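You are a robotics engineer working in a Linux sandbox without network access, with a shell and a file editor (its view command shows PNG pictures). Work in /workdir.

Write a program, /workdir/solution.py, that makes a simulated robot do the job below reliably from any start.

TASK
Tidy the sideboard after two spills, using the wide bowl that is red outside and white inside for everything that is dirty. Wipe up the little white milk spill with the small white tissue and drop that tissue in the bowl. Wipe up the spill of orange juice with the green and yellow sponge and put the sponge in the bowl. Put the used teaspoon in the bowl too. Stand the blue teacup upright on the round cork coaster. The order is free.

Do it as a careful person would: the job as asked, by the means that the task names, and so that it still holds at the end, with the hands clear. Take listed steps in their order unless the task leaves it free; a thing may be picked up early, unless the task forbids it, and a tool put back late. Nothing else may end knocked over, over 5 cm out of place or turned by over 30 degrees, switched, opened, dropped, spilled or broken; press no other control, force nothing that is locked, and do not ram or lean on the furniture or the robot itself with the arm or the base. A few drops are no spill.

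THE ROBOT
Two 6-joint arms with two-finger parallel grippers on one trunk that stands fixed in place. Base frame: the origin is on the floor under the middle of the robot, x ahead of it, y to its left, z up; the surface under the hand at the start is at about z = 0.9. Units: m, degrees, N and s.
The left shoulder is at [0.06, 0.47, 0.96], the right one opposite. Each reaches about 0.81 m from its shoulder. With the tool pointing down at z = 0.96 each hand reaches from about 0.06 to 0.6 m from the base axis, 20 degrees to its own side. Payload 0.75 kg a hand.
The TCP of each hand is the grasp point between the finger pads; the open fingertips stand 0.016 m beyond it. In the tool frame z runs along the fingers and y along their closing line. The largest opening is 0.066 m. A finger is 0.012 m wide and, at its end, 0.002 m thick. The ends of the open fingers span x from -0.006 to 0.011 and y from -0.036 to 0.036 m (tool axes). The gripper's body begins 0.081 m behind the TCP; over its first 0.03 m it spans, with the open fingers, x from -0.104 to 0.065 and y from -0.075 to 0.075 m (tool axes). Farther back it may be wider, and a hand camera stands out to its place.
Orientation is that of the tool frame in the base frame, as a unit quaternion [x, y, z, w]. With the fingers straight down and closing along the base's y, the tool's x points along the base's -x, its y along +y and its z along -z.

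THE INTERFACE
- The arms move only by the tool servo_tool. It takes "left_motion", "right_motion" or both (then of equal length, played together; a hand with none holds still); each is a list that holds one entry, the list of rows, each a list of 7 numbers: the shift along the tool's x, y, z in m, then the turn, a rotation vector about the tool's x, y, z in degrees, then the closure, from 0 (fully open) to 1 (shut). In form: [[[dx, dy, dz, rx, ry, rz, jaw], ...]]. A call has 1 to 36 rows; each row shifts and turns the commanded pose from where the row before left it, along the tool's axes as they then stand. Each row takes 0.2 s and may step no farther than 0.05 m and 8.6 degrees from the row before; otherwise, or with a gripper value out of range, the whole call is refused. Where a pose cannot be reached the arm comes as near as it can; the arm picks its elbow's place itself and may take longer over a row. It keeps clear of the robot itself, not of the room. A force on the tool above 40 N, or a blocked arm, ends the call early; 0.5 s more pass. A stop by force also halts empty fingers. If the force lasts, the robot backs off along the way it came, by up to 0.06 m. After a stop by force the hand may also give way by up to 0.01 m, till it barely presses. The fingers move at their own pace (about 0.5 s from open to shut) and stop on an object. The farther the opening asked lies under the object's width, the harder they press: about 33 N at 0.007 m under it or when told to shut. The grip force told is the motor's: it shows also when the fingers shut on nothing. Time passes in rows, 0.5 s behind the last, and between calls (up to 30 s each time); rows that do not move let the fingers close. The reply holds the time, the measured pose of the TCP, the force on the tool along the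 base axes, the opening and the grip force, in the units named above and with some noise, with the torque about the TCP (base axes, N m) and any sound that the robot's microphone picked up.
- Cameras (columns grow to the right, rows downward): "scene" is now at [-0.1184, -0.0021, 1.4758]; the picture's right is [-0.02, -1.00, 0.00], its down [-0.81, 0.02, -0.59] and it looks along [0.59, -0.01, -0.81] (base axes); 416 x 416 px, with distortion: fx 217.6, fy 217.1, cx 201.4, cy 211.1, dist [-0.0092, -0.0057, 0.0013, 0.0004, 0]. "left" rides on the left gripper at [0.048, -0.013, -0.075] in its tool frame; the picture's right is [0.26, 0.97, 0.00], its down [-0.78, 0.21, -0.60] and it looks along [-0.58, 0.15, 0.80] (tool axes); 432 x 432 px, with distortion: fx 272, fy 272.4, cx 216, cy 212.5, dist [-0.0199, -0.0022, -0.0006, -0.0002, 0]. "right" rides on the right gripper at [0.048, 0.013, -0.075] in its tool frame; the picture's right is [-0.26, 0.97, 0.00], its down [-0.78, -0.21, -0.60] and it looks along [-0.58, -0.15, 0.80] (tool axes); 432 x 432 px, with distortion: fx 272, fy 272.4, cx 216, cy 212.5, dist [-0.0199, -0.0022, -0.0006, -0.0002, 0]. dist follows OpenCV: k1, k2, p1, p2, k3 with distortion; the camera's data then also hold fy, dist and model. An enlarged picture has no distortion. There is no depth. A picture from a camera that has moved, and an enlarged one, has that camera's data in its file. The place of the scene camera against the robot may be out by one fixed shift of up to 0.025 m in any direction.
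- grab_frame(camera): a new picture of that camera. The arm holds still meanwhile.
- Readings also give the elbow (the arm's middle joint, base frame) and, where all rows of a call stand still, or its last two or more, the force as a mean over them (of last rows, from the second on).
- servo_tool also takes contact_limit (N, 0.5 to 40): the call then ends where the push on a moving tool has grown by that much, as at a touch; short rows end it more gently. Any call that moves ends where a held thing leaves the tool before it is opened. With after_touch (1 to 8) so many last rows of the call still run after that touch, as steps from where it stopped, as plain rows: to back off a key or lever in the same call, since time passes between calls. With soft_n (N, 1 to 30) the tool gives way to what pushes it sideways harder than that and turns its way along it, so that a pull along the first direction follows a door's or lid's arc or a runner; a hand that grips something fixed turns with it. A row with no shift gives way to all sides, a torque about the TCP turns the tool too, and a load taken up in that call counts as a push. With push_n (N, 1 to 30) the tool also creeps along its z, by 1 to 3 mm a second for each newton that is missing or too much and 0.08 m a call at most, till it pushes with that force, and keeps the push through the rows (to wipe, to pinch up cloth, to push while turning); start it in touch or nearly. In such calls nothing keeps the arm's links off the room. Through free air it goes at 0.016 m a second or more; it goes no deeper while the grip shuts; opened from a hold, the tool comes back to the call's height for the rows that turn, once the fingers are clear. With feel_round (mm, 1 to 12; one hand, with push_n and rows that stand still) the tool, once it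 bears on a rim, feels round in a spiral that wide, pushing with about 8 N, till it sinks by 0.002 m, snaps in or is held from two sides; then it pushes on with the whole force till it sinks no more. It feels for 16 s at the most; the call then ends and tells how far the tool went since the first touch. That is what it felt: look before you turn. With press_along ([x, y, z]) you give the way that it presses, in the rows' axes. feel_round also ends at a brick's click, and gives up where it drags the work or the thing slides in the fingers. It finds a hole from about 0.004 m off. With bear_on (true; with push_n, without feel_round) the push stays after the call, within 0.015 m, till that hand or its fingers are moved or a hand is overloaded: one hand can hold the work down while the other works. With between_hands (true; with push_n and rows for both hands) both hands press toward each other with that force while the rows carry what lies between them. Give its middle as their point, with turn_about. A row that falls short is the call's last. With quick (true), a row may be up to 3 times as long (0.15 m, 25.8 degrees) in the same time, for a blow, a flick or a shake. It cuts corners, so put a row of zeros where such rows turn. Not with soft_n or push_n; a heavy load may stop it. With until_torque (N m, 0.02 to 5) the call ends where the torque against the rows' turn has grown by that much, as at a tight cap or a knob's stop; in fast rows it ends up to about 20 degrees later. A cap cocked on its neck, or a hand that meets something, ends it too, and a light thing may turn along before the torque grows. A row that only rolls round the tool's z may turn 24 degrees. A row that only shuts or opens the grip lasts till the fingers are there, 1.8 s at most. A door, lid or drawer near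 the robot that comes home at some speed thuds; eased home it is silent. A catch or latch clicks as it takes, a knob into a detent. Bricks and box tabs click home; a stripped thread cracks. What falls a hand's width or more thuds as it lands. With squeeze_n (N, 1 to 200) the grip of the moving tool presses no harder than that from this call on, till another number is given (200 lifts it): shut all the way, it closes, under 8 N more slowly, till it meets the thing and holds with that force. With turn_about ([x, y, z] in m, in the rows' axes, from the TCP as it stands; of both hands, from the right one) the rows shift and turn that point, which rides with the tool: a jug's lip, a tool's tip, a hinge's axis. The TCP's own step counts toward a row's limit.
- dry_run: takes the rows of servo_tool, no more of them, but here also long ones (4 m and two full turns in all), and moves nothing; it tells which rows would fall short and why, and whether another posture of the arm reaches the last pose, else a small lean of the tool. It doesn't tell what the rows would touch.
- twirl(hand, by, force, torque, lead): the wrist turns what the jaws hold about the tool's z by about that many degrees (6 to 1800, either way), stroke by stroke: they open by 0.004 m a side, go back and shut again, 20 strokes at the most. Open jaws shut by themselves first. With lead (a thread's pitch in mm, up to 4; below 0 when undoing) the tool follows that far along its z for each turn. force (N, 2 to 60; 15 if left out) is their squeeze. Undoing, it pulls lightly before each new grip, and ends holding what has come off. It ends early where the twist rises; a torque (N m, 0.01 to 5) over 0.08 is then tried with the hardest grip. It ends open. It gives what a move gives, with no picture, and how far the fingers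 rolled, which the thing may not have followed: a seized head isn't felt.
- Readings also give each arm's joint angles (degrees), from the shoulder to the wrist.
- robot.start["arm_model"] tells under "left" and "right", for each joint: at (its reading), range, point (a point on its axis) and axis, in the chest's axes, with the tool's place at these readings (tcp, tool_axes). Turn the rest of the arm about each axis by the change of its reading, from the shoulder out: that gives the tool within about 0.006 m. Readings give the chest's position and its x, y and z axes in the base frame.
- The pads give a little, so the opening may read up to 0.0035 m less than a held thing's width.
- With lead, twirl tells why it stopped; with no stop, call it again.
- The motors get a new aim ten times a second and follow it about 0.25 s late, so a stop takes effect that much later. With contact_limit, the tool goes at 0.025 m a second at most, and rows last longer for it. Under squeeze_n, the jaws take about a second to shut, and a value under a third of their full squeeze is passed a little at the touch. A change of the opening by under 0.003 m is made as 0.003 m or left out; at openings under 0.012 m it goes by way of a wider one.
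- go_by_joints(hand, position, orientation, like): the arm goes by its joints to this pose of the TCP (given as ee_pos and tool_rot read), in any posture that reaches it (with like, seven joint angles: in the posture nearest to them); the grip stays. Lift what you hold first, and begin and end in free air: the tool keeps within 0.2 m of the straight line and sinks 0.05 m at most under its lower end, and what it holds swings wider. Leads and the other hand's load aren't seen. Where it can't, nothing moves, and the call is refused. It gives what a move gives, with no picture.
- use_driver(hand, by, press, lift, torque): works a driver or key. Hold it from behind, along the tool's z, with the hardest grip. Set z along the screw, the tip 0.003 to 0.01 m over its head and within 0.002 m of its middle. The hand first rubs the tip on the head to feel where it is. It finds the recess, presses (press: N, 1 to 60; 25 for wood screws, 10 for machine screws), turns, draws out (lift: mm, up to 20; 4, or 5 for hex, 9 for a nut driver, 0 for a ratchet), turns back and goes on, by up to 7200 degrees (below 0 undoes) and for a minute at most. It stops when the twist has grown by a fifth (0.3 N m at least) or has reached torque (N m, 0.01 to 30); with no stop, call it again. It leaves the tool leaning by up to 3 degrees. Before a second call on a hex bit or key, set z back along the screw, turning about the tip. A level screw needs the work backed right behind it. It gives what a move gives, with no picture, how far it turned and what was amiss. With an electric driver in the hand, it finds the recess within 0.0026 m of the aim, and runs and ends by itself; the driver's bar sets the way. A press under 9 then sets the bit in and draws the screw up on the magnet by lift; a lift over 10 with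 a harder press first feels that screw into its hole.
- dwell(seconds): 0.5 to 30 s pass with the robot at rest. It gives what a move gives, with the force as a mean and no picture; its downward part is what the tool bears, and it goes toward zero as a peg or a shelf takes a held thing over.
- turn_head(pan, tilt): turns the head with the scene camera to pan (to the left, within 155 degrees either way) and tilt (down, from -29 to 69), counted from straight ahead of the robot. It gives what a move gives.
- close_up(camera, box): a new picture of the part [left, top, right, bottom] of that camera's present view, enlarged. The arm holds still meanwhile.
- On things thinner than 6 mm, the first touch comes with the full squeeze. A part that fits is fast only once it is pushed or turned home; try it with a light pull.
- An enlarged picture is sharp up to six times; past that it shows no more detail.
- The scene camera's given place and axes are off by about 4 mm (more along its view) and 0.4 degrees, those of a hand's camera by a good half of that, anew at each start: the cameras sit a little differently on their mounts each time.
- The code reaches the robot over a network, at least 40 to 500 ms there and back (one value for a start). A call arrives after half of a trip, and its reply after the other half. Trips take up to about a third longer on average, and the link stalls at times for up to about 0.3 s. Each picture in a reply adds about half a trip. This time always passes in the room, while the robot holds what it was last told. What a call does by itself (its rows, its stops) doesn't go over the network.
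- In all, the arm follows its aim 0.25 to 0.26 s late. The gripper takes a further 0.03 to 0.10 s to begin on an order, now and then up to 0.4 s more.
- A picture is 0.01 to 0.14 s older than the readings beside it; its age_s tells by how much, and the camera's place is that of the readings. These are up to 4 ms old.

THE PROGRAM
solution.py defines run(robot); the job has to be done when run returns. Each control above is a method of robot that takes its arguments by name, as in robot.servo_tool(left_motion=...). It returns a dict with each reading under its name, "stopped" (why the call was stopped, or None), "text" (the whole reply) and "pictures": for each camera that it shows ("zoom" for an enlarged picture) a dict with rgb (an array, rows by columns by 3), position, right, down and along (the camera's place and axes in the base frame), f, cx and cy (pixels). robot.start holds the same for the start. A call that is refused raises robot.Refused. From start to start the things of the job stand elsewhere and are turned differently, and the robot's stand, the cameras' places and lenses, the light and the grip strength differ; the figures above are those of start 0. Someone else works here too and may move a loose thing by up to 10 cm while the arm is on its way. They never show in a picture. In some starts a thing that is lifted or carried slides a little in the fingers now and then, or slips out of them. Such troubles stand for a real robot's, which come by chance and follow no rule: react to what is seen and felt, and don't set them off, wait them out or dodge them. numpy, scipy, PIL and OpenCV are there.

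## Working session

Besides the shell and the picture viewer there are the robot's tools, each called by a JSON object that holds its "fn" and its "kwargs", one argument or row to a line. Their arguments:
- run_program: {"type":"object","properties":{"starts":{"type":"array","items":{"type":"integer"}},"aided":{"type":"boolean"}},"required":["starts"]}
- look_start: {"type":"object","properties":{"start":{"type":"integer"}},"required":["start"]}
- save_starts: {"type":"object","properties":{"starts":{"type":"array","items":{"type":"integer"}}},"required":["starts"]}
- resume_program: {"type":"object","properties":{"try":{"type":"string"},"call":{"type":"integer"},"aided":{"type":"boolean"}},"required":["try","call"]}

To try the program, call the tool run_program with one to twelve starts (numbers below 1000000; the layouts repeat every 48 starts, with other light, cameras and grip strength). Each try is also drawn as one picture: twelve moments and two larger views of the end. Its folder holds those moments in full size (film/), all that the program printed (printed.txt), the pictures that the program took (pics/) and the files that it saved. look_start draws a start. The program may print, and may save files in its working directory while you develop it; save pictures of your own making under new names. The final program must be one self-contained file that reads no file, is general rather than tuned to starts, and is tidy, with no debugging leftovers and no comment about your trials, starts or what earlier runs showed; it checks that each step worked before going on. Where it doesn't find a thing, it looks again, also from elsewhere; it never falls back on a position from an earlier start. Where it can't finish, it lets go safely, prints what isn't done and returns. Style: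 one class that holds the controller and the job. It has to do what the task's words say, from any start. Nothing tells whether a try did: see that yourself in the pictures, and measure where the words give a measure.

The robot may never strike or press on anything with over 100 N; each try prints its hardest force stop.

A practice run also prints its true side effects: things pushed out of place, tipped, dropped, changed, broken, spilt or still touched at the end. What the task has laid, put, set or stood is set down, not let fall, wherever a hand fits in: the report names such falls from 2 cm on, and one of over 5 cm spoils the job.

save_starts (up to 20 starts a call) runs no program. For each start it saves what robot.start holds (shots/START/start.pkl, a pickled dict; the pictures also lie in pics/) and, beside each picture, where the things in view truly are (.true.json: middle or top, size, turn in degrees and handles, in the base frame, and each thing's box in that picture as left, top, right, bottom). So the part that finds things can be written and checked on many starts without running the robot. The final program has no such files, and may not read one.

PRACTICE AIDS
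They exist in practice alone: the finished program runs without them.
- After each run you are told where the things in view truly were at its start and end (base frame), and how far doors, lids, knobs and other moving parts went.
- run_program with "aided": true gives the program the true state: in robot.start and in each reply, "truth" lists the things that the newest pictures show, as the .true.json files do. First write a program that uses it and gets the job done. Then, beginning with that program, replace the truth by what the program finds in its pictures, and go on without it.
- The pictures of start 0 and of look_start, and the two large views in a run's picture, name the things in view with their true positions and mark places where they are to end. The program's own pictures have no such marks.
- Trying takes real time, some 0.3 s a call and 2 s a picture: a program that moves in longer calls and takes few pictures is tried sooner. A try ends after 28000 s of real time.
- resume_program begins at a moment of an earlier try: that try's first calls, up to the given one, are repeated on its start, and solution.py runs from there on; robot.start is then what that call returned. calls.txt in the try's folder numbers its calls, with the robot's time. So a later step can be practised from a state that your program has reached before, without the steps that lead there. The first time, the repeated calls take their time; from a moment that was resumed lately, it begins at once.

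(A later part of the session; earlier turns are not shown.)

View /workdir/view/a.png

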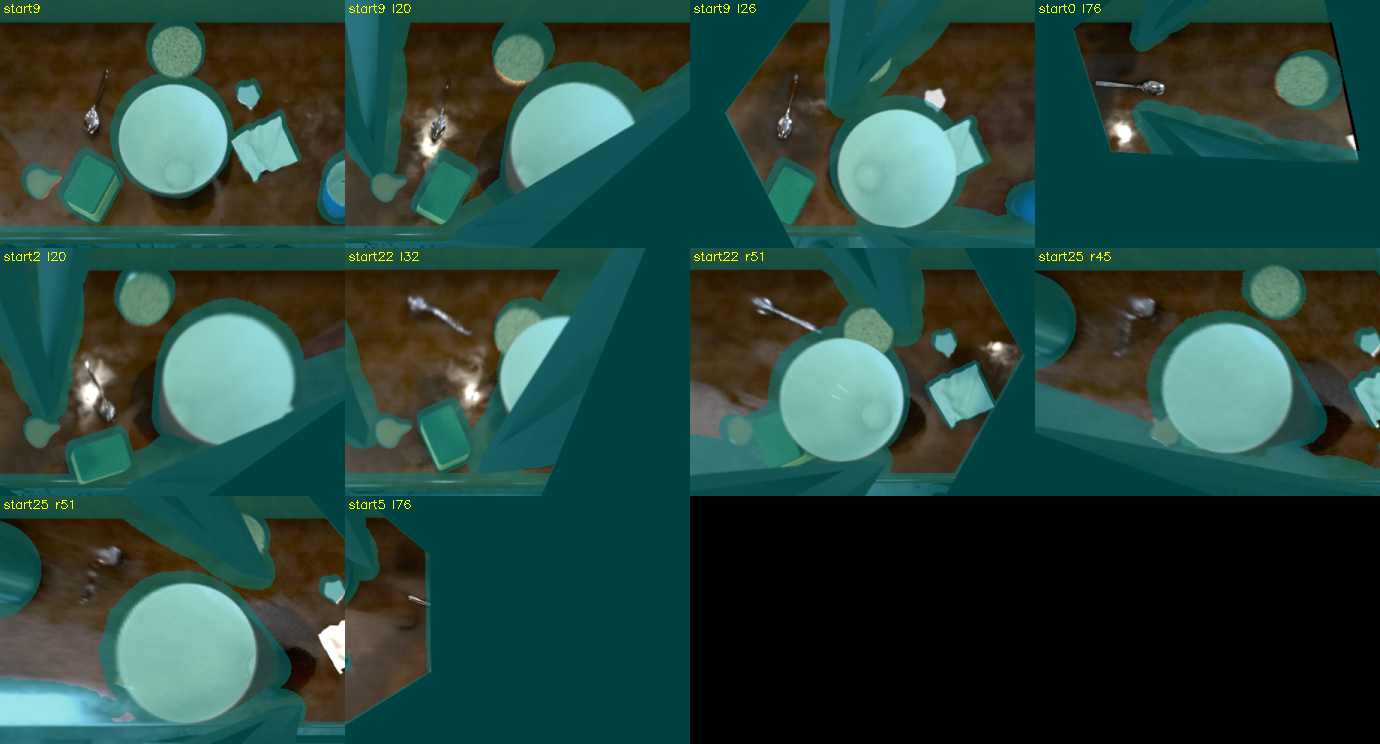

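```bash
cd /workdir; wc -l src/*.py; cat build.sh; cat src/a_head.py src/b_arm.py
```

```text
   84 src/a_head.py
  288 src/b_arm.py
  251 src/c_vision.py
  109 src/d_things.py
  165 src/e_look.py
  391 src/f_job.py
 1288 total
#!/bin/sh
cd /workdir; cat src/a_head.py src/b_arm.py src/c_vision.py src/d_things.py src/e_look.py src/f_job.py > clean.py
if [ "$1" = final ]; then cp clean.py solution.py; else cat clean.py exp/dev.py $1 > solution.py; fi
python -m py_compile solution.py && (python -m pyflakes clean.py 2>/dev/null; wc -l clean.py)
"""Tidies the sideboard after two spills.

The head camera finds the things, the hand cameras calibrate each arm against them, and every
grasp, stroke and path is chosen by its reach and clearance in a model of the sideboard.

A pose is [x, y, z, heading, roll, lean] of the true TCP. With no roll or lean the fingers point
down and the hand camera looks along the heading. Roll tips the fingers to the left, lean forward.
"""
from itertools import product
from types import SimpleNamespace

import cv2
import numpy as np
from scipy import ndimage
from scipy.optimize import least_squares
from scipy.spatial.transform import Rotation

TABLE = 0.9
TABLE_DEPTH = 0.45
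UP = np.array([0.0, 0.0, 1.0])
DEG = np.pi / 180

SHOULDER = {"left": np.array([0.06, 0.47, 0.96]), "right": np.array([0.06, -0.47, 0.96])}
UPPER_ARM, FOREARM, HAND, FINGERTIP, SPAN = 0.306, 0.3, 0.2, 0.016, 0.066
REST = {"left": np.array([0.17, 0.66, 1.16, 60 * DEG, 0, 0]),
        "right": np.array([0.17, -0.66, 1.16, -60 * DEG, 0, 0])}
DOWN = Rotation.from_quat([0, 1, 0, 0])
# Balls (x, y, z, radius) in the tool frame that cover one shut finger and the rest of the hand.
FINGER_BALLS = np.array([[0.002, 0.001, 0.009, 0.007], [0.002, 0.004, -0.004, 0.01],
                         [0, 0.008, -0.02, 0.013], [0, 0.013, -0.04, 0.017], [0, 0.017, -0.062, 0.02]])
HAND_BALLS = np.array([[0, -0.052, -0.103, 0.03], [0, 0.052, -0.103, 0.03], [0, 0, -0.11, 0.038],
                       [0.051, 0, -0.08, 0.03], [-0.078, 0, -0.107, 0.034],
                       [0, 0, -0.155, 0.045], [0, 0, -0.2, 0.045]])

# Level outlines that can be fitted: colour, height, half length, half width, corner radius.
SHAPES = {"bowl": ("white", 0.985, 0.0942, 0.0942, 0.0942),
          "cup": ("pale", 0.962, 0.0432, 0.0432, 0.0432),
          "coaster": ("orange", 0.905, 0.05, 0.05, 0.05),
          "sponge": ("green", 0.93, 0.0487, 0.0337, 0.01)}
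# The bowl's wall from foot to rim (out, up), and the radius and height of the other things.
BOWL_WALL = np.array([0.065, 0.077])
BULK = {"cup": (0.044, 0.065), "coaster": (0.05, 0.006), "sponge": (0.052, 0.032),
        "tissue": (0.05, 0.012), "spoon": (0.05, 0.012)}
JUG_RADIUS, JUG_REACH = 0.064, 0.115
SPOON_LIKENESS = 0.25
LEAD_LIMIT = np.repeat([0.035, 5 * DEG], 3)
# The wrist is never sent farther than this from the shoulder.
FULL_STRETCH = 0.593
# Shut jaws hold something while they stay open by more than this.
HELD_OPENING = 0.0005
# A pose or a path that strains the arm or crowds a thing more than this is not used.
TOO_TIGHT = 60
# The strain that is accepted to spare the cup a stop on its way.
RELAY_PRICE = 22
# How large the errors may be: of the six joints, of a whole arm, and of one hand-camera view.
ARM_SPREAD = np.r_[np.array([0.7, 0.9, 1.1, 2.5, 2.5, 2.5, 0.3, 0.3, 0.3]) * DEG, 0.002, 0.002, 0.003]
VIEW_SPREAD = np.repeat([0.3 * DEG, 0.002], 3)
# How much larger or smaller than its shape a thing may look to a camera.
OUTLINE_SPREAD = 0.0008
# The top-down chart of the sideboard: its first cell, cell size and number of cells in x and y.
CHART_ORIGIN, CELL, CHART_SIZE = np.array([0.12, -0.9]), 0.0015, (520, 1300)


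class SideboardJob:
    """The controller of both arms and the job that they do."""

    def __init__(self, robot):
        self.robot = robot
        self.state = dict(robot.start)
        self.errors = {"scene": np.zeros(6), "left": np.zeros(12), "right": np.zeros(12)}
        self.command = {side: self.reading(side) for side in SHOULDER}
        self.lead = {side: np.zeros(6) for side in SHOULDER}
        self.jaw = {side: 1 - min(self.state[side + "_opening"] / SPAN, 1) for side in SHOULDER}
        self.load = {side: None for side in SHOULDER}
        self.front, self.back, self.tall, self.jugs = 0.2, 0.75, np.ones(CHART_SIZE), []
        self.balance, self.things, self.spills, self.marks = {}, {}, {}, {}
        self.sightings, self.seen, self.handled, self.done = [], set(), set(), set()
        self.handles, self.scene, self.strip = [], None, 0

    def call(self, control, **arguments):
        reply = getattr(self.robot, control)(**arguments)
        self.state.update(reply)
        return reply

    # ------------------------------------------------------------------ geometry of the arms

    @staticmethod
    def toward(heading):
        return np.array([np.cos(heading), np.sin(heading), 0.0])

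    @staticmethod
    def wrap(angle):
        return (angle + np.pi) % (2 * np.pi) - np.pi

    @staticmethod
    def bearing(side, points):
        """The direction from the shoulder to each point."""
        offset = np.asarray(points)[..., :2] - SHOULDER[side][:2]
        return np.arctan2(offset[..., 1], offset[..., 0])

    @staticmethod
    def frame(poses):
        """The tool's rotation at each pose."""
        return Rotation.from_euler("ZXY", np.asarray(poses, float)[..., 3:] * [1, 1, -1]) * DOWN

    @staticmethod
    def pose_of(position, turn):
        return np.r_[position, (turn * DOWN.inv()).as_euler("ZXY") * [1, 1, -1]]

    @staticmethod
    def shifted(poses, offset):
        poses = np.array(poses, float)
        poses[..., :3] += offset
        return poses

    def placing(self, point, target, angles):
        """The poses with these angles that bring a point of the tool frame to the target."""
        angles = np.atleast_2d(angles)
        return np.c_[target - self.frame(np.c_[0 * angles, angles]).apply(point), angles]

    def leaning_out(self, side, target, headings, tilts):
        """Heading, roll and lean for each heading and each tilt of the fingers away from the shoulder."""
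        heading, tilt = np.array(list(product(headings, tilts))).T
        away = self.bearing(side, target) - heading
        return np.c_[heading, np.arctan(np.tan(tilt) * np.sin(away)), np.arcsin(np.sin(tilt) * np.cos(away))]

    @staticmethod
    def linkage(side, position, turn):
        """The elbow, the wrist and the six joint axes that bring the tool there."""
        fingers = turn.apply(UP)
        wrist = position - HAND * fingers
        span = wrist - SHOULDER[side]
        distance = np.linalg.norm(span, axis=-1, keepdims=True)
        hinge = np.cross(UP, span)
        hinge /= np.linalg.norm(hinge, axis=-1, keepdims=True)
        along = np.minimum((UPPER_ARM ** 2 - FOREARM ** 2 + distance ** 2) / (2 * distance), UPPER_ARM)
        rise = np.sqrt(UPPER_ARM ** 2 - along ** 2)
        elbow = SHOULDER[side] + (along * span + rise * np.cross(span, hinge)) / distance
        forearm = (wrist - elbow) / np.linalg.norm(wrist - elbow, axis=-1, keepdims=True)
        bend = np.cross(forearm, fingers)
        bend /= np.linalg.norm(bend, axis=-1, keepdims=True) + 1e-9
        return elbow, wrist, (UP, hinge, hinge, forearm, bend, fingers)

    def error_basis(self, side, position, turn):
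        """How the tool turns and shifts with an offset of each joint, and with a fixed error."""
        elbow, wrist, axes = self.linkage(side, position, turn)
        pivots = (SHOULDER[side], SHOULDER[side], elbow, wrist, wrist, wrist)
        return np.c_[np.array([np.r_[a, np.cross(a, position - p)] for a, p in zip(axes, pivots)]).T, np.eye(6)]

    def reading(self, side):
        return np.array(self.state[side + "_ee_pos"]), Rotation.from_quat(self.state[side + "_tool_rot"])

    def pose(self, side):
        """Where the tool truly is."""
        position, turn = self.reading(side)
        error = self.error_basis(side, position, turn) @ self.errors[side]
        return self.pose_of(position + error[3:], Rotation.from_rotvec(error[:3]) * turn)

    def balls(self, side, poses, opening, load=None):
        """Centres and radii of balls that cover the fingers, a load, the hand and the arm."""
        poses = np.atleast_2d(poses)
        turn = self.frame(poses)
        finger = FINGER_BALLS + [0, opening / 2, 0, 0]
        tool = np.r_[finger, finger * [1, -1, 1, 1], load.balls if load else np.empty((0, 4)), HAND_BALLS]
        elbow, wrist, _ = self.linkage(side, poses[:, :3], turn)
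        share = np.linspace(0.15, 1, 6)[:, None]
        centres = np.concatenate([poses[:, None, :3] + np.einsum("nij,kj->nki", turn.as_matrix(), tool[:, :3]),
                                  wrist[:, None] + share * (elbow - wrist)[:, None],
                                  elbow[:, None] + share * (SHOULDER[side] - elbow)[:, None]], 1)
        return centres, np.r_[tool[:, 3], np.full(12, 0.04)]

    # ------------------------------------------------------------------ reach and clearance

    def gaps(self, centres, radii, ignore):
        """For each obstacle, how far each ball is from it."""
        flat, z = centres[..., :2], centres[..., 2]

        def column(place, radius, top):
            out, over = np.linalg.norm(flat - place, axis=-1) - radius, z - top
            return np.hypot(np.maximum(out, 0), np.maximum(over, 0)) + np.minimum(np.maximum(out, over), 0) - radii

        yield self.sample(self.tall, flat) - radii
        for jug in self.jugs:
            yield column(jug, np.where(z > TABLE + 0.07, JUG_REACH, JUG_RADIUS), TABLE + 0.34)
        for name, spot in self.things.items():
            if name in ignore:
                continue
            if name == "bowl":
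                wall = np.stack([np.linalg.norm(flat - spot[:2], axis=-1) - 0.03, z - TABLE - 0.008], -1)
                share = np.clip(wall @ BOWL_WALL / (BOWL_WALL @ BOWL_WALL), 0, 1)
                yield np.linalg.norm(wall - share[..., None] * BOWL_WALL, axis=-1) - radii
            else:
                yield column(spot[:2], BULK[name][0], TABLE + BULK[name][1])
        if "cup" in self.things and "handle" not in ignore:
            for handle in self.handles:
                yield column(self.things["cup"][:2] + 0.057 * self.toward(handle)[:2], 0.012, TABLE + 0.058)

    def strain(self, side, poses, opening, load=None, ignore=(), margin=0.02):
        """How awkward each pose is: near the arm's limits, or near something."""
        poses = np.atleast_2d(poses)
        turn = self.frame(poses)
        error = self.error_basis(side, *self.reading(side))[:3] @ self.errors[side]
        read = Rotation.from_rotvec(-error) * turn
        elbow, wrist, (_, hinge, _, forearm, bend, fingers) = self.linkage(side, poses[:, :3], read)

        def angle(a, b):
            return np.arccos(np.clip((a * b).sum(-1), -1, 1)) / DEG

        distance, pitch = np.linalg.norm(wrist - SHOULDER[side], axis=1), angle(forearm, fingers)
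        excess = [(distance - 0.545) / 0.008, (distance - 0.578) / 0.0015, (0.2 - distance) / 0.01,
                  (pitch - 114) / 1.2, (28 - pitch) / 2.2,
                  (angle(hinge, bend) - 90) / 6, (angle(bend, read.apply([0, 1, 0])) - 150) / 2.5,
                  (angle(UP, (elbow - SHOULDER[side]) / UPPER_ARM) - 73) / 0.8]
        centres, radii = self.balls(side, poses, opening, load)
        excess += [(margin - gap.min(1)) / margin * 5 for gap in self.gaps(centres, radii, ignore)]
        body = -12 - len(HAND_BALLS)
        excess.append((0.015 - (centres[:, body:, 2] - radii[body:] - TABLE).min(1)) / 0.003)
        return (np.maximum(excess, 0) ** 2).sum(0)

    def path(self, side, stops, count):
        """Poses along the stops, swinging round the shoulder, with that many to each leg."""
        polar = np.array(stops, float)
        bearings = self.bearing(side, polar)
        polar[:, 0] = np.linalg.norm(polar[:, :2] - SHOULDER[side][:2], axis=1)
        polar[:, 1], polar[:, 3] = bearings, self.wrap(polar[:, 3] - bearings)
        steps = np.linspace(0, len(polar) - 1, count * (len(polar) - 1) + 1)
        radius, bearing, z, yaw, roll, lean = (np.interp(steps, np.arange(len(polar)), c) for c in polar.T)
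        return np.c_[SHOULDER[side][0] + radius * np.cos(bearing), SHOULDER[side][1] + radius * np.sin(bearing),
                     z, bearing + yaw, roll, lean]

    def route(self, side, goal, opening, ignore):
        """The stops of a short, low and clear way to the goal."""
        ends = np.array([self.pose(side), goal])
        bearings = self.bearing(side, ends)
        radii = np.linalg.norm(ends[:, :2] - SHOULDER[side][:2], axis=1)
        load, ways = self.load[side], []
        turns = [(0, 1), (0, 0), (1, 1)]
        for radius, rise, turn in product((None, 0.22, 0.3, 0.38, 0.46, 0.54), (0, 0.04, 0.08, 0.13, 0.2), turns):
            vias = ends[list(turn)]
            vias[:, 3] += bearings - bearings[list(turn)]
            reach = radii if radius is None else np.full(2, radius)
            vias[:, :2] = SHOULDER[side][:2] + reach[:, None] * np.c_[np.cos(bearings), np.sin(bearings)]
            vias[:, 2] = np.maximum(ends[:, 2].min() + rise, ends[:, 2] if not load else 0)
            ways.append(np.array([ends[0], *vias, ends[1]]))
            if not (load and load.name == "cup"):
                ways.append(ways[-1] * [[1] * 6, [1] * 4 + [0] * 2, [1] * 4 + [0] * 2, [1] * 6])
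        paths = np.array([self.path(side, way, 14) for way in ways])
        strain = self.strain(side, paths.reshape(-1, 6), opening, load, ignore, 0.035).reshape(len(ways), -1)
        steps = np.linalg.norm(np.diff(paths[..., :3], axis=1), axis=2) + 0.002
        aloft = (paths[:, 1:, 2] - TABLE) * 40 + np.maximum(self.front + 0.07 - paths[:, 1:, 0], 0) * 600
        cost = (steps * (8 + 4 * strain[:, 1:] + (aloft if load else 0))).sum(1) + strain.max(1)
        best = cost.argmin()
        if strain[best].max() > TOO_TIGHT + strain[best, [0, -1]].max():
            raise RuntimeError("there is no clear way for the %s arm" % side)
        return ways[best]

    # ------------------------------------------------------------------ motion

    def follow(self, side, poses):
        """Sends the tool through the poses, led by what makes up for the joints' lag.

        Tells whether it went all the way; raises where the load is lost or the arm meets something.
        """
        position, turn = self.command[side]
        rows, reached = [], []
        for pose in poses:
            error = self.error_basis(side, pose[:3], self.frame(pose)) @ self.errors[side]
            aim = Rotation.from_rotvec(self.lead[side][3:] - error[:3]) * self.frame(pose)
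            span = pose[:3] - error[3:] + self.lead[side][:3] - aim.apply(HAND * UP) - SHOULDER[side]
            span *= min(FULL_STRETCH / np.linalg.norm(span), 1)
            shift, twist = SHOULDER[side] + span + aim.apply(HAND * UP) - position, (turn.inv() * aim).as_rotvec()
            parts = int(max(np.linalg.norm(shift) / 0.045, np.linalg.norm(twist) / (8 * DEG))) + 1
            for _ in range(parts):
                rows.append(np.r_[turn.inv().apply(shift / parts), twist / parts / DEG, self.jaw[side]].tolist())
                position, turn = position + shift / parts, turn * Rotation.from_rotvec(twist / parts)
                reached.append((position, turn))
        for first in range(0, len(rows), 36):
            reply = self.call("servo_tool", **{side + "_motion": [rows[first:first + 36]]})
            self.command[side] = reached[:first + 36][-1]
            cut_short = reply["stopped"] or "out of reach" in reply["text"]
            if cut_short:
                self.command[side], self.lead[side] = self.reading(side), np.zeros(6)
                break
        load = self.load[side]
        if load and not self.holds(side):
            self.load[side] = None
            raise RuntimeError("the %s slipped out of the hand" % load.name)
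        if reply["stopped"] and "held thing" not in reply["stopped"]:
            raise RuntimeError("the %s arm met something" % side)
        return not cut_short

    def sweep(self, side, poses, pace):
        """Follows a line of poses at that many metres a row, and takes it up again after a false alarm."""
        poses = np.array(poses, float)
        poses[:, 3] = np.unwrap(poses[:, 3])
        steps = np.diff(poses, axis=0)
        rows = np.maximum(np.linalg.norm(steps[:, :3], axis=1) / pace, np.linalg.norm(steps[:, 3:], axis=1) / (6 * DEG))
        rows = np.r_[0, np.cumsum(rows + 1e-6)]
        marks = np.linspace(0, rows[-1], int(rows[-1]) + 2)[1:]
        poses = np.array([np.interp(marks, rows, column) for column in poses.T]).T
        for _ in range(6):
            if self.follow(side, poses):
                return
            poses = poses[np.linalg.norm(self.miss(side, poses) * [1, 1, 1, 0.1, 0.1, 0.1], axis=1).argmin():]
        raise RuntimeError("the %s arm keeps stopping" % side)

    def miss(self, side, poses):
        """The shift and the turn from the tool to these poses."""
        now = self.pose(side)
        return np.concatenate([poses[..., :3] - now[:3], (self.frame(poses) * self.frame(now).inv()).as_rotvec()], -1)

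    def settle(self, side, pose, axes=(1, 1, 1), tries=2):
        """Leads the command on until the tool is at the pose, along the given axes."""
        for _ in range(tries):
            miss = self.miss(side, pose) * [*axes, 1, 1, 1]
            if np.linalg.norm(miss[:3]) < 0.002:
                break
            self.lead[side] = np.clip(self.lead[side] + miss, -LEAD_LIMIT, LEAD_LIMIT)
            self.follow(side, [pose])

    def line(self, side, goal, pace=0.015):
        self.sweep(side, [self.pose(side), goal], pace)

    def travel(self, side, goal, ignore=()):
        opening = max(self.state[side + "_opening"], SPAN * (1 - self.jaw[side]))
        stops = self.route(side, goal, opening, ignore)
        self.lead[side] = np.zeros(6)
        self.sweep(side, self.path(side, stops, 12), 0.025 if self.load[side] else 0.04)

    def descend(self, side, goal, feel=0.0):
        """Comes straight down to the goal, or up to feel further, and rests lightly on what it meets.

        The tool trails its command by the joints' friction; a touch makes it trail by more.
        """
        self.settle(side, self.shifted(goal, (self.pose(side)[2] - goal[2]) * UP), (1, 1, 0), 1)
        aim = self.shifted(goal, min(0.012 + feel / 2, self.pose(side)[2] - goal[2]) * UP)
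        self.line(side, aim, 0.01)
        free = max(self.pose(side)[2] - aim[2] - self.lead[side][2], 0.004)
        for _ in range(15):
            if self.pose(side)[2] < goal[2] - feel + 0.001:
                self.lead[side][2] += aim[2] - self.pose(side)[2]
                return
            aim[2] -= min(0.005, self.pose(side)[2] - goal[2] + feel + 0.001)
            lead = self.lead[side] + self.miss(side, aim) * [0.5, 0.5, 0, 0.5, 0.5, 0.5]
            self.lead[side] = np.clip(lead, -LEAD_LIMIT, LEAD_LIMIT)
            self.follow(side, [aim])
            if self.pose(side)[2] - aim[2] - self.lead[side][2] > free + 0.007:
                break
        self.lead[side][2] = 0.0
        self.follow(side, [self.shifted(aim, (self.pose(side)[2] - aim[2]) * UP)])

    def grip(self, side, jaw, **options):
        self.jaw[side] = jaw
        self.call("servo_tool", **{side + "_motion": [[[0, 0, 0, 0, 0, 0, jaw]] * 4]}, **options)

    def holds(self, side):
        return self.state[side + "_opening"] > HELD_OPENING

    def lift(self, side, height):
        """Raises the tool, and draws it back where the arm is at full stretch."""
        now = self.pose(side)
        back = -self.toward(self.bearing(side, now))
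        ways = np.array([self.shifted(now, height * UP + k * back) for k in (0, 0.02, 0.04, 0.07)])
        load = self.load[side]
        strain = self.strain(side, ways, self.state[side + "_opening"], load, ("cup", "handle", "coaster"))
        self.lead[side] = np.r_[self.lead[side][:2], 0.005, self.lead[side][3:]]
        self.sweep(side, [now, self.shifted(now, 0.4 * height * UP), ways[(strain + np.arange(4)).argmin()]], 0.012)

    def rest(self, side):
        if np.linalg.norm(self.miss(side, REST[side])[:3]) > 0.04:
            self.travel(side, REST[side])
```

```bash
cd /workdir; cat src/c_vision.py src/d_things.py
```

```text
    # ------------------------------------------------------------------ pictures

    def view_of(self, picture, camera):
        """A picture without distortion and colour cast, with its camera and what the arms hide."""
        lens = np.array([[picture["f"], 0, picture["cx"]],
                         [0, picture.get("fy", picture["f"]), picture["cy"]], [0, 0, 1]])
        rgb = picture["rgb"]
        if "dist" in picture:
            rgb = cv2.undistort(rgb, lens, np.array(picture["dist"], float))
        rgb = rgb.astype(np.float32)
        smooth = cv2.GaussianBlur(rgb, (0, 0), 1.5)
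        high, low = smooth.max(2), smooth.min(2)
        whites = smooth[(high > 150) & (high < 250) & (low > 0.62 * high)]
        if len(whites) > 2000:
            white = np.median(whites / whites.mean(1, keepdims=True), 0)
            self.balance[camera] = (np.array([1.04, 1.01, 0.95]) / white).astype(np.float32)
        view = SimpleNamespace(
            camera=camera, lens=lens, rgb=rgb * self.balance.get(camera, 1),
            place=np.array(picture["position"], float),
            axes=np.array([picture["right"], picture["down"], picture["along"]], float).T)
        view.pivot, view.basis = view.place, np.eye(6)
        if camera != "scene":
            view.pivot, turn = self.reading(camera)
            view.basis = self.error_basis(camera, view.pivot, turn)
        view.hidden = self.hidden_by_arms(view)
        view.masks = self.colour_masks(view)
        return view

    def hidden_by_arms(self, view):
        hidden = np.zeros(view.rgb.shape[:2], np.uint8)
        place, axes = self.camera_pose(view)
        for side in SHOULDER:
            centres, radii = self.balls(side, self.pose(side), self.state[side + "_opening"])
            margin = 0.003 if side == view.camera else 0.015
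            for centre, radius in zip(centres[0], radii + margin):
                if (centre - place) @ axes[:, 2] > 1.2 * radius:
                    sight = (centre - place) / np.linalg.norm(centre - place)
                    across = np.cross(sight, axes[:, 1])
                    across /= np.linalg.norm(across)
                    ring = self.circle([0, 0], 1.1 * radius, 0)[:, :2] @ [across, np.cross(sight, across)]
                    ring = centre + ring
                    if ((ring - place) @ axes[:, 2]).min() > 0.003:
                        cv2.fillConvexPoly(hidden, self.project(view, ring).astype(np.int32), 1)
        return hidden > 0

    @staticmethod
    def colour_masks(view):
        smooth = cv2.GaussianBlur(view.rgb, (0, 0), 0.8)
        red, green, blue = cv2.split(smooth)
        high, low = smooth.max(2), smooth.min(2)
        return {"white": (low > 0.65 * high) & (high > 125),
                "pale": (low > 0.65 * high) & (high > 90),
                "green": (green > 1.25 * red + 3) & (green > 1.15 * blue),
                "yellow": (red > 80) & (green > 0.8 * red) & (green < 1.1 * red) & (blue < 0.6 * green),
                "orange": (red > 105) & (red > 1.15 * green) & (blue < 0.75 * red) & (blue > 0.25 * red),
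                "blue": (blue > 1.5 * red + 12) & (green > 1.3 * red) & (blue > 1.25 * green),
                "near blue": cv2.dilate(np.uint8((blue > 1.12 * red + 4) & (blue > 45)), np.ones((9, 9))) > 0,
                "purple": (blue > 1.6 * green + 4) & (red > 0.95 * green),
                "brown": red > 1.35 * blue + 2,
                "board": red > 3 * blue}

    def camera_pose(self, view, error=None):
        """Where the camera truly was: its given pose, turned about the pivot and shifted."""
        if error is None:
            error = view.basis @ self.errors[view.camera]
        turn = Rotation.from_rotvec(error[:3]).as_matrix()
        return view.pivot + turn @ (view.place - view.pivot) + error[3:], turn @ view.axes

    def project(self, view, points):
        place, axes = self.camera_pose(view)
        pixels = (np.atleast_2d(points) - place) @ axes @ view.lens.T
        return pixels[:, :2] / np.maximum(pixels[:, 2:], 1e-3)

    def ground(self, view, pixels, height, error=None):
        """Where the rays through these pixels meet the level at that height."""
        place, axes = self.camera_pose(view, error)
        rays = np.c_[pixels, np.ones(len(pixels))] @ np.linalg.inv(view.lens).T @ axes.T
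        return place[:2] + rays[:, :2] * (height - place[2]) / np.minimum(rays[:, 2:], -1e-3)

    def chart(self, view, image, height):
        """The image as seen from straight above, rows along x and columns along y."""
        place, axes = self.camera_pose(view)
        cells = np.array([[0, CELL, CHART_ORIGIN[0] - place[0]],
                          [CELL, 0, CHART_ORIGIN[1] - place[1]], [0, 0, height - place[2]]])
        warp = view.lens @ axes.T @ cells
        chart = cv2.warpPerspective(image.astype(np.float32), warp, CHART_SIZE[::-1],
                                    flags=cv2.INTER_LINEAR | cv2.WARP_INVERSE_MAP)
        rows, columns = np.ogrid[:CHART_SIZE[0], :CHART_SIZE[1]]
        chart[warp[2, 0] * columns + warp[2, 1] * rows + warp[2, 2] < 0.02] = 0
        return chart

    @staticmethod
    def sample(chart, points):
        cells = (np.asarray(points)[..., :2] - CHART_ORIGIN) / CELL
        return ndimage.map_coordinates(chart, np.moveaxis(cells, -1, 0), order=1, mode="nearest")

    @staticmethod
    def places(mask):
        return CHART_ORIGIN + CELL * np.argwhere(mask)

    @staticmethod
    def circle(centre, radius, height):
        angles = np.linspace(0, 2 * np.pi, 24, endpoint=False)
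        return np.c_[centre[0] + radius * np.cos(angles), centre[1] + radius * np.sin(angles),
                     np.full(24, height)]

    def silhouette(self, view, name, grow):
        """The pixels that a known thing, grown by that much, covers."""
        covered = np.zeros(view.rgb.shape[:2], np.uint8)
        if name in self.things:
            _, top, length, width, corner = SHAPES[name]
            x, y, yaw = self.things[name]
            ring = self.circle([0, 0], corner + grow, 0)[:, :2]
            ring += np.sign(ring) * [length - corner, width - corner]
            ring = ring @ [self.toward(yaw)[:2], self.toward(yaw + np.pi / 2)[:2]]
            foot = {"bowl": 0.45, "cup": 0.75}.get(name, 1)
            points = np.r_[np.c_[ring + [x, y], np.full(24, top)],
                           np.c_[foot * ring + [x, y], np.full(24, TABLE)]]
            place, axes = self.camera_pose(view)
            points = points[(points - place) @ axes[:, 2] > 0.02]
            if len(points):
                cv2.fillConvexPoly(covered, cv2.convexHull(self.project(view, points).astype(np.int32)), 1)
        return covered > 0

    # ------------------------------------------------------------------ things with a known outline

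    @staticmethod
    def outlines(view, mask):
        """For each blob: its edge to a fraction of a pixel, points just inside, and its contour."""
        mask = cv2.morphologyEx(mask.astype(np.uint8), cv2.MORPH_OPEN, np.ones((3, 3), np.uint8))
        for contour in cv2.findContours(mask, cv2.RETR_EXTERNAL, cv2.CHAIN_APPROX_NONE)[0]:
            if cv2.contourArea(contour) < 150:
                continue
            edge = ndimage.gaussian_filter1d(contour[:, 0].astype(float), 2.5, axis=0, mode="wrap")
            along = np.roll(edge, -1, 0) - np.roll(edge, 1, 0)
            out = np.c_[-along[:, 1], along[:, 0]] / (np.linalg.norm(along, axis=1)[:, None] + 1e-9)
            across = edge[:, None] + out[:, None] * np.arange(-4, 4.1, 0.5)[:, None]
            colours = cv2.remap(view.rgb, across.astype(np.float32), None, cv2.INTER_LINEAR,
                                borderMode=cv2.BORDER_REPLICATE)
            outer = colours[:, -2:].mean(1)
            contrast = colours[:, :2].mean(1) - outer
            inside = np.einsum("nkc,nc->nk", colours - outer[:, None], contrast)
            inside = np.clip(inside / ((contrast ** 2).sum(1)[:, None] + 1e-6), 0, 1)
            edge = edge + out * (0.5 * inside.sum(1) - 4.25)[:, None]
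            columns, rows = contour[:, 0].T
            seen = ((np.minimum(rows, columns) > 4) & (rows < mask.shape[0] - 5)
                    & (columns < mask.shape[1] - 5) & (np.linalg.norm(contrast, axis=1) > 15))
            seen &= ~(view.hidden[rows, columns] & (np.ptp(outer, axis=1) < 0.25 * outer.max(1)))
            chosen = np.flatnonzero(seen)[::1 + seen.sum() // 120]
            if len(chosen) > 15:
                yield edge[chosen], (edge - 2 * out)[chosen], contour

    @staticmethod
    def beyond(name, spots, points):
        """How far each point lies outside the thing's outline, for each spot (x, y, yaw) of it."""
        _, _, length, width, corner = SHAPES[name]
        spots = np.asarray(spots)[..., None, :]
        dx, dy = points[:, 0] - spots[..., 0], points[:, 1] - spots[..., 1]
        cos, sin = np.cos(spots[..., 2]), np.sin(spots[..., 2])
        u = np.abs(dx * cos + dy * sin) - (length - corner)
        v = np.abs(dy * cos - dx * sin) - (width - corner)
        return np.hypot(np.maximum(u, 0), np.maximum(v, 0)) + np.minimum(np.maximum(u, v), 0) - corner

    def fit_outline(self, name, edge, inner):
        """The spot where the outline fits most edge points, and which points those are."""
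        _, _, length, width, _ = SHAPES[name]
        low, high = edge.min(0) - width / 2, edge.max(0) + width / 2
        yaws = np.arange(0, np.pi, 10 * DEG) if length > width else [0.0]
        spots = np.stack(np.meshgrid(np.arange(low[0], high[0], 0.006), np.arange(low[1], high[1], 0.006),
                                     yaws), -1).reshape(-1, 3)
        gaps = self.beyond(name, spots, edge)
        facing = self.beyond(name, spots, inner) < gaps
        best = (np.maximum(1 - (gaps / 0.009) ** 2, 0) * facing).sum(1).argmax()
        fits = facing[best] & (np.abs(gaps[best]) < 0.012)

        def misfit(guess):
            return np.r_[self.beyond(name, guess[:3], edge[fits]) - guess[3], guess[3] * 0.5]

        guess = least_squares(misfit, np.r_[spots[best], 0], loss="cauchy", f_scale=0.002, max_nfev=20,
                              bounds=([-9, -9, -9, -0.005], [9, 9, 9, 0.005])).x
        return guess[:3], fits & (np.abs(self.beyond(name, guess[:3], edge) - guess[3]) < 0.004)

    def sight(self, view, name):
        """The best match of the bowl, cup, coaster or sponge in a view, or None."""
        colour, height, length, _, _ = SHAPES[name]
        best = None
        for pixels, inner, contour in self.outlines(view, view.masks[colour]):
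            edge = self.ground(view, pixels, height)
            near = (edge[:, 0] > self.front - 0.08) & (edge[:, 0] < self.back + 0.04) & (np.abs(edge[:, 1]) < 0.9)
            if name == "cup":
                near &= ndimage.map_coordinates(view.masks["near blue"], pixels.T[::-1], order=0)
            if near.sum() < 15 or not length < np.ptp(edge[near], axis=0).max() < 0.5:
                continue
            pixels, edge = pixels[near], edge[near]
            spot, fits = self.fit_outline(name, edge, self.ground(view, inner[near], height))
            around = np.arctan2(*(edge[fits] - spot[:2]).T) % (2 * np.pi)
            cover = len(set((around / (15 * DEG)).astype(int))) / 24
            if (best is None or cover > best.cover) and self.looks_like(view, name, spot, cover, contour):
                best = SimpleNamespace(name=name, view=view, spot=spot, pixels=pixels[fits], cover=cover)
        return best

    def looks_like(self, view, name, spot, cover, contour):
        if name == "coaster":
            blob = cv2.drawContours(np.zeros(view.hidden.shape, np.uint8), [contour], 0, 1, -1)
            core = cv2.erode(blob, np.ones((7, 7), np.uint8)) > 0
            grey = view.rgb[..., 1]
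            speckle = np.abs(cv2.GaussianBlur(grey, (0, 0), 0.7) - cv2.medianBlur(grey, 5))[core]
            return cover > 0.25 and core.sum() > 30 and (cover > 0.8 or speckle.mean() > 0.012 * grey[core].mean())
        if name == "cup":
            blue = self.places(self.chart(view, view.masks["blue"], SHAPES[name][1]) > 0.5)
            return cover > 0.55 and (np.linalg.norm(blue - spot[:2], axis=1) < 0.08).sum() > 8
        return cover > (0.3 if name == "bowl" else 0.55)

    # ------------------------------------------------------------------ calibration

    def calibrate(self):
        """Fits the errors of the head camera and the arms so that all these outlines agree.

        Each sighting has a mark: those with the same mark show the same thing at the same spot.
        """
        sightings = self.sightings
        views = list({id(s.view): s.view for s in sightings}.values())
        marks = {s.mark: s.spot for s in sightings[::-1]}
        spread = {"scene": np.repeat([0.5 * DEG, 0.012], 3), "left": ARM_SPREAD, "right": ARM_SPREAD}
        start = dict(self.errors, **{str(id(v)): np.zeros(6) for v in views if v.camera != "scene"}, **marks)
        spread.update({key: VIEW_SPREAD for key in start if key.isdigit()})
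        for key in product(self.errors, SHAPES):
            start[key], spread[key] = np.zeros(1), np.full(1, OUTLINE_SPREAD)
        ends = np.cumsum([len(v) for v in start.values()])
        slot = {key: np.arange(end - len(start[key]), end) for key, end in zip(start, ends)}
        values = np.concatenate(list(start.values()))
        prior = np.concatenate([spread.get(key, np.full(3, np.inf)) for key in start]) ** -2.0
        for scale in (0.01, 0.005, 0.002, 0.001, 0.001, 0.001):
            matrix, gradient = np.diag(prior + 1.0), prior * values
            for s in sightings:
                chain = np.zeros((10, len(values)))
                chain[:6, slot[s.view.camera]] = s.view.basis
                if s.view.camera != "scene":
                    chain[:6, slot[str(id(s.view))]] = np.eye(6)
                chain[6:, np.r_[slot[s.mark], slot[s.view.camera, s.name]]] = np.eye(4)
                height = SHAPES[s.name][1]
                gaps = np.array([self.beyond(s.name, v[6:9], self.ground(s.view, s.pixels, height, v[:6])) - v[9]
                                 for v in chain @ values + np.r_[np.zeros((1, 10)), 1e-5 * np.eye(10)]])
                slopes = ((gaps[1:] - gaps[0]) / 1e-5).T @ chain
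                weights = 10 * s.cover / len(s.pixels) / (scale ** 2 + gaps[0] ** 2)
                matrix += slopes.T @ (weights[:, None] * slopes)
                gradient += slopes.T @ (weights * gaps[0])
            values = values - np.linalg.solve(matrix, gradient)
        self.errors = {camera: values[slot[camera]] for camera in self.errors}
        for s in sightings:
            s.spot = values[slot[s.mark]]

    # ------------------------------------------------------------------ the sideboard and the other things

    def map_room(self, view):
        """Finds the sideboard's edges and charts the distance to all that stands tall on it."""
        xs, ys = (CHART_ORIGIN[k] + CELL * np.arange(CHART_SIZE[k]) for k in (0, 1))
        middle = np.abs(ys) < 0.35
        seen = self.chart(view, ~view.hidden, TABLE)[:, middle].sum(1)
        brown = self.chart(view, view.masks["brown"] & ~view.hidden, TABLE)[:, middle].sum(1)
        self.front = xs[np.argmin(np.cumsum(brown - 0.5 * seen))]
        self.back = self.front + TABLE_DEPTH
        cloth = ndimage.binary_opening(self.chart(view, view.masks["purple"], TABLE + 0.03) > 0.5, iterations=4)
        tall = cloth & (xs > self.front + 0.1)[:, None] | (xs > self.back)[:, None]
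        self.tall = CELL * (ndimage.distance_transform_edt(~tall) - ndimage.distance_transform_edt(tall))
        self.jugs = self.find_jugs(view)

    def find_jugs(self, view):
        """Steel jugs show as grey bands before the brown backboard, and end where they stand."""
        eye = self.camera_pose(view)[0][:2]
        angles = np.arange(-60, 60, 0.25) * DEG
        rays = np.c_[np.cos(angles), np.sin(angles)]
        board = eye + ((self.back - eye[0]) / rays[:, 0] * np.linspace(1.04, 1.2, 9)[:, None])[..., None] * rays
        steel = ~(view.masks["board"] | view.masks["purple"] | view.hidden) & (view.rgb.max(2) > 8)
        columns, rows = self.project(view, np.c_[board.reshape(-1, 2), np.full(board.size // 2, TABLE)]).T
        band = ndimage.map_coordinates(steel, [rows, columns], order=0).reshape(9, -1).mean(0) > 0.5
        shine = self.chart(view, view.rgb[..., 2], TABLE)
        jugs = []
        for (run,) in ndimage.find_objects(ndimage.label(ndimage.binary_closing(band, iterations=4))[0]):
            bearing = angles[run].mean()
            if np.ptp(angles[run]) > 3.5 * DEG:
                ranges = np.arange(self.front + 0.1 - eye[0], self.back - eye[0], 0.003) / np.cos(bearing)
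                fan = rays[np.abs(angles - bearing) < 2 * DEG]
                profile = np.log(self.sample(shine, eye + ranges[:, None, None] * fan).mean(1) + 8)
                foot = ranges[ndimage.gaussian_filter1d(profile, 3, order=1).argmax()]
                jugs.append(eye + (foot + JUG_RADIUS) * self.toward(bearing)[:2])
        return jugs

    def open_table(self, view):
        """The chart of where the view shows the sideboard's top, or something flat on it."""
        covered = view.hidden | view.masks["blue"] | view.masks["purple"]
        for name in SHAPES:
            covered = covered | self.silhouette(view, name, 0.008 if name in ("bowl", "cup") else 0.005)
        inside = ndimage.binary_erosion(ndimage.binary_fill_holes(view.rgb.max(2) > 0), iterations=3)
        shown = self.chart(view, ~covered & inside, TABLE) > 0.99
        shown[:int((self.front + 0.03 - CHART_ORIGIN[0]) / CELL)] = False
        shown &= self.tall > 0.01
        eye = self.camera_pose(view)[0][:2]
        for jug in self.jugs:
            ends = (np.array([jug, jug + 2 * (jug - eye)]) - CHART_ORIGIN)[:, ::-1] / CELL
            shown &= cv2.line(np.ones(CHART_SIZE, np.uint8), *ends.astype(int), 0, int(0.19 / CELL)) > 0
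        return shown

    def patches(self, view, colour, shown):
        """Flat patches of a colour, the largest first, with how crisp their edges are."""
        mask = ndimage.binary_opening((self.chart(view, view.masks[colour], TABLE) > 0.5) & shown, iterations=2)
        rgb = self.chart(view, view.rgb, TABLE)
        light = rgb.mean(2)
        labels = ndimage.label(mask)[0]
        found = []
        for label in np.flatnonzero(np.bincount(labels.ravel()) * CELL ** 2 > 2e-4)[1:]:
            blob = np.uint8(labels == label)
            depth = cv2.distanceTransform(blob, cv2.DIST_L2, 5) * CELL
            around = cv2.distanceTransform(1 - blob, cv2.DIST_L2, 5) * CELL
            rim = (around > 0.002) & (around < 0.006)
            if (rim & shown).any():
                found.append(SimpleNamespace(
                    points=self.places(blob), distance=around, area=blob.sum() * CELL ** 2, radius=depth.max(),
                    middle=self.places(depth > 0.7 * depth.max()).mean(0), whole=shown[rim].mean(),
                    colour=np.median(rgb[blob > 0], 0), glare=ndimage.binary_dilation(mask & (around > 0.01), iterations=4),
                    crisp=1 - np.median(light[rim & shown]) / np.median(light[blob > 0]),
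                    mottle=light[depth > 0.45 * depth.max()].std() / light[blob > 0].mean()))
        return sorted(found, key=lambda patch: -patch.area)

    def find_spoon(self, view, shown):
        """The spoon is a glinting oval with a thin, long handle that slopes down from its neck."""
        rgb = cv2.GaussianBlur(self.chart(view, view.rgb, TABLE + 0.008), (0, 0), 0.7)
        shown = ndimage.binary_erosion(shown, iterations=2)
        rgb = rgb[tuple(ndimage.distance_transform_edt(~shown, return_distances=False, return_indices=True))]
        ground = cv2.medianBlur(np.uint8(np.clip(rgb, 0, 255)), 31).astype(np.float32)
        glint = np.maximum(rgb - ground, 0)[..., 2] + 0.7 * np.maximum(ground - rgb, 0)[..., 0]
        glint = np.minimum(glint / (0.35 * ground.mean(2) + 12), 1) * shown
        ovals = cv2.GaussianBlur(glint, (0, 0), 6) - 1.3 * cv2.GaussianBlur(glint, (0, 0), 20)
        peaks = (ovals == cv2.dilate(ovals, np.ones((15, 15)))) & (ovals > 0.1)
        heads = self.places(peaks)[np.argsort(-ovals[peaks])[:20]]
        heads = (heads[:, None] + np.array(list(product(np.arange(-3, 4) * 0.003, repeat=2)))).reshape(-1, 2)
        if not len(heads):
            return None
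        angles = np.arange(0, 2 * np.pi, 2 * DEG)
        along = np.c_[np.cos(angles), np.sin(angles)]
        eye = self.camera_pose(view)[0]
        slant = ((heads - eye[:2]) / (eye[2] - TABLE))[:, None, None] * np.linspace(0.004, -0.006, 20)[:, None]
        line = heads[:, None, None] + along[:, None] * np.linspace(0.03, 0.11, 20)[:, None] + slant
        aside = (along[:, ::-1] * [-0.012, 0.012])[:, None]
        glint = cv2.GaussianBlur(glint, (0, 0), 1.3)
        flanks = np.maximum(self.sample(glint, line + aside), self.sample(glint, line - aside))
        ridge = np.minimum(self.sample(glint, line) - 2 * flanks, 0.5).mean(2)
        scores = np.sqrt(np.maximum(ridge, 0) * np.maximum(self.sample(ovals, heads), 0)[:, None])
        head, angle = np.unravel_index(scores.argmax(), scores.shape)
        if scores.max() < SPOON_LIKENESS:
            return None
        return SimpleNamespace(middle=heads[head] + 0.048 * along[angle], yaw=angles[angle] - np.pi, score=scores.max())

    def find_handle(self, view):
        """The direction of the cup's handle, if blue shows beside its body; else None."""
        centre = self.things["cup"][:2]
        blue = view.masks["blue"] & ~self.silhouette(view, "cup", 0.008)
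        offsets = self.places(self.chart(view, blue, TABLE + 0.047) > 0.5) - centre
        offsets = offsets[np.linalg.norm(offsets, axis=1) < 0.085]
        return np.arctan2(*offsets.mean(0)[::-1]) if len(offsets) > 8 else None
```

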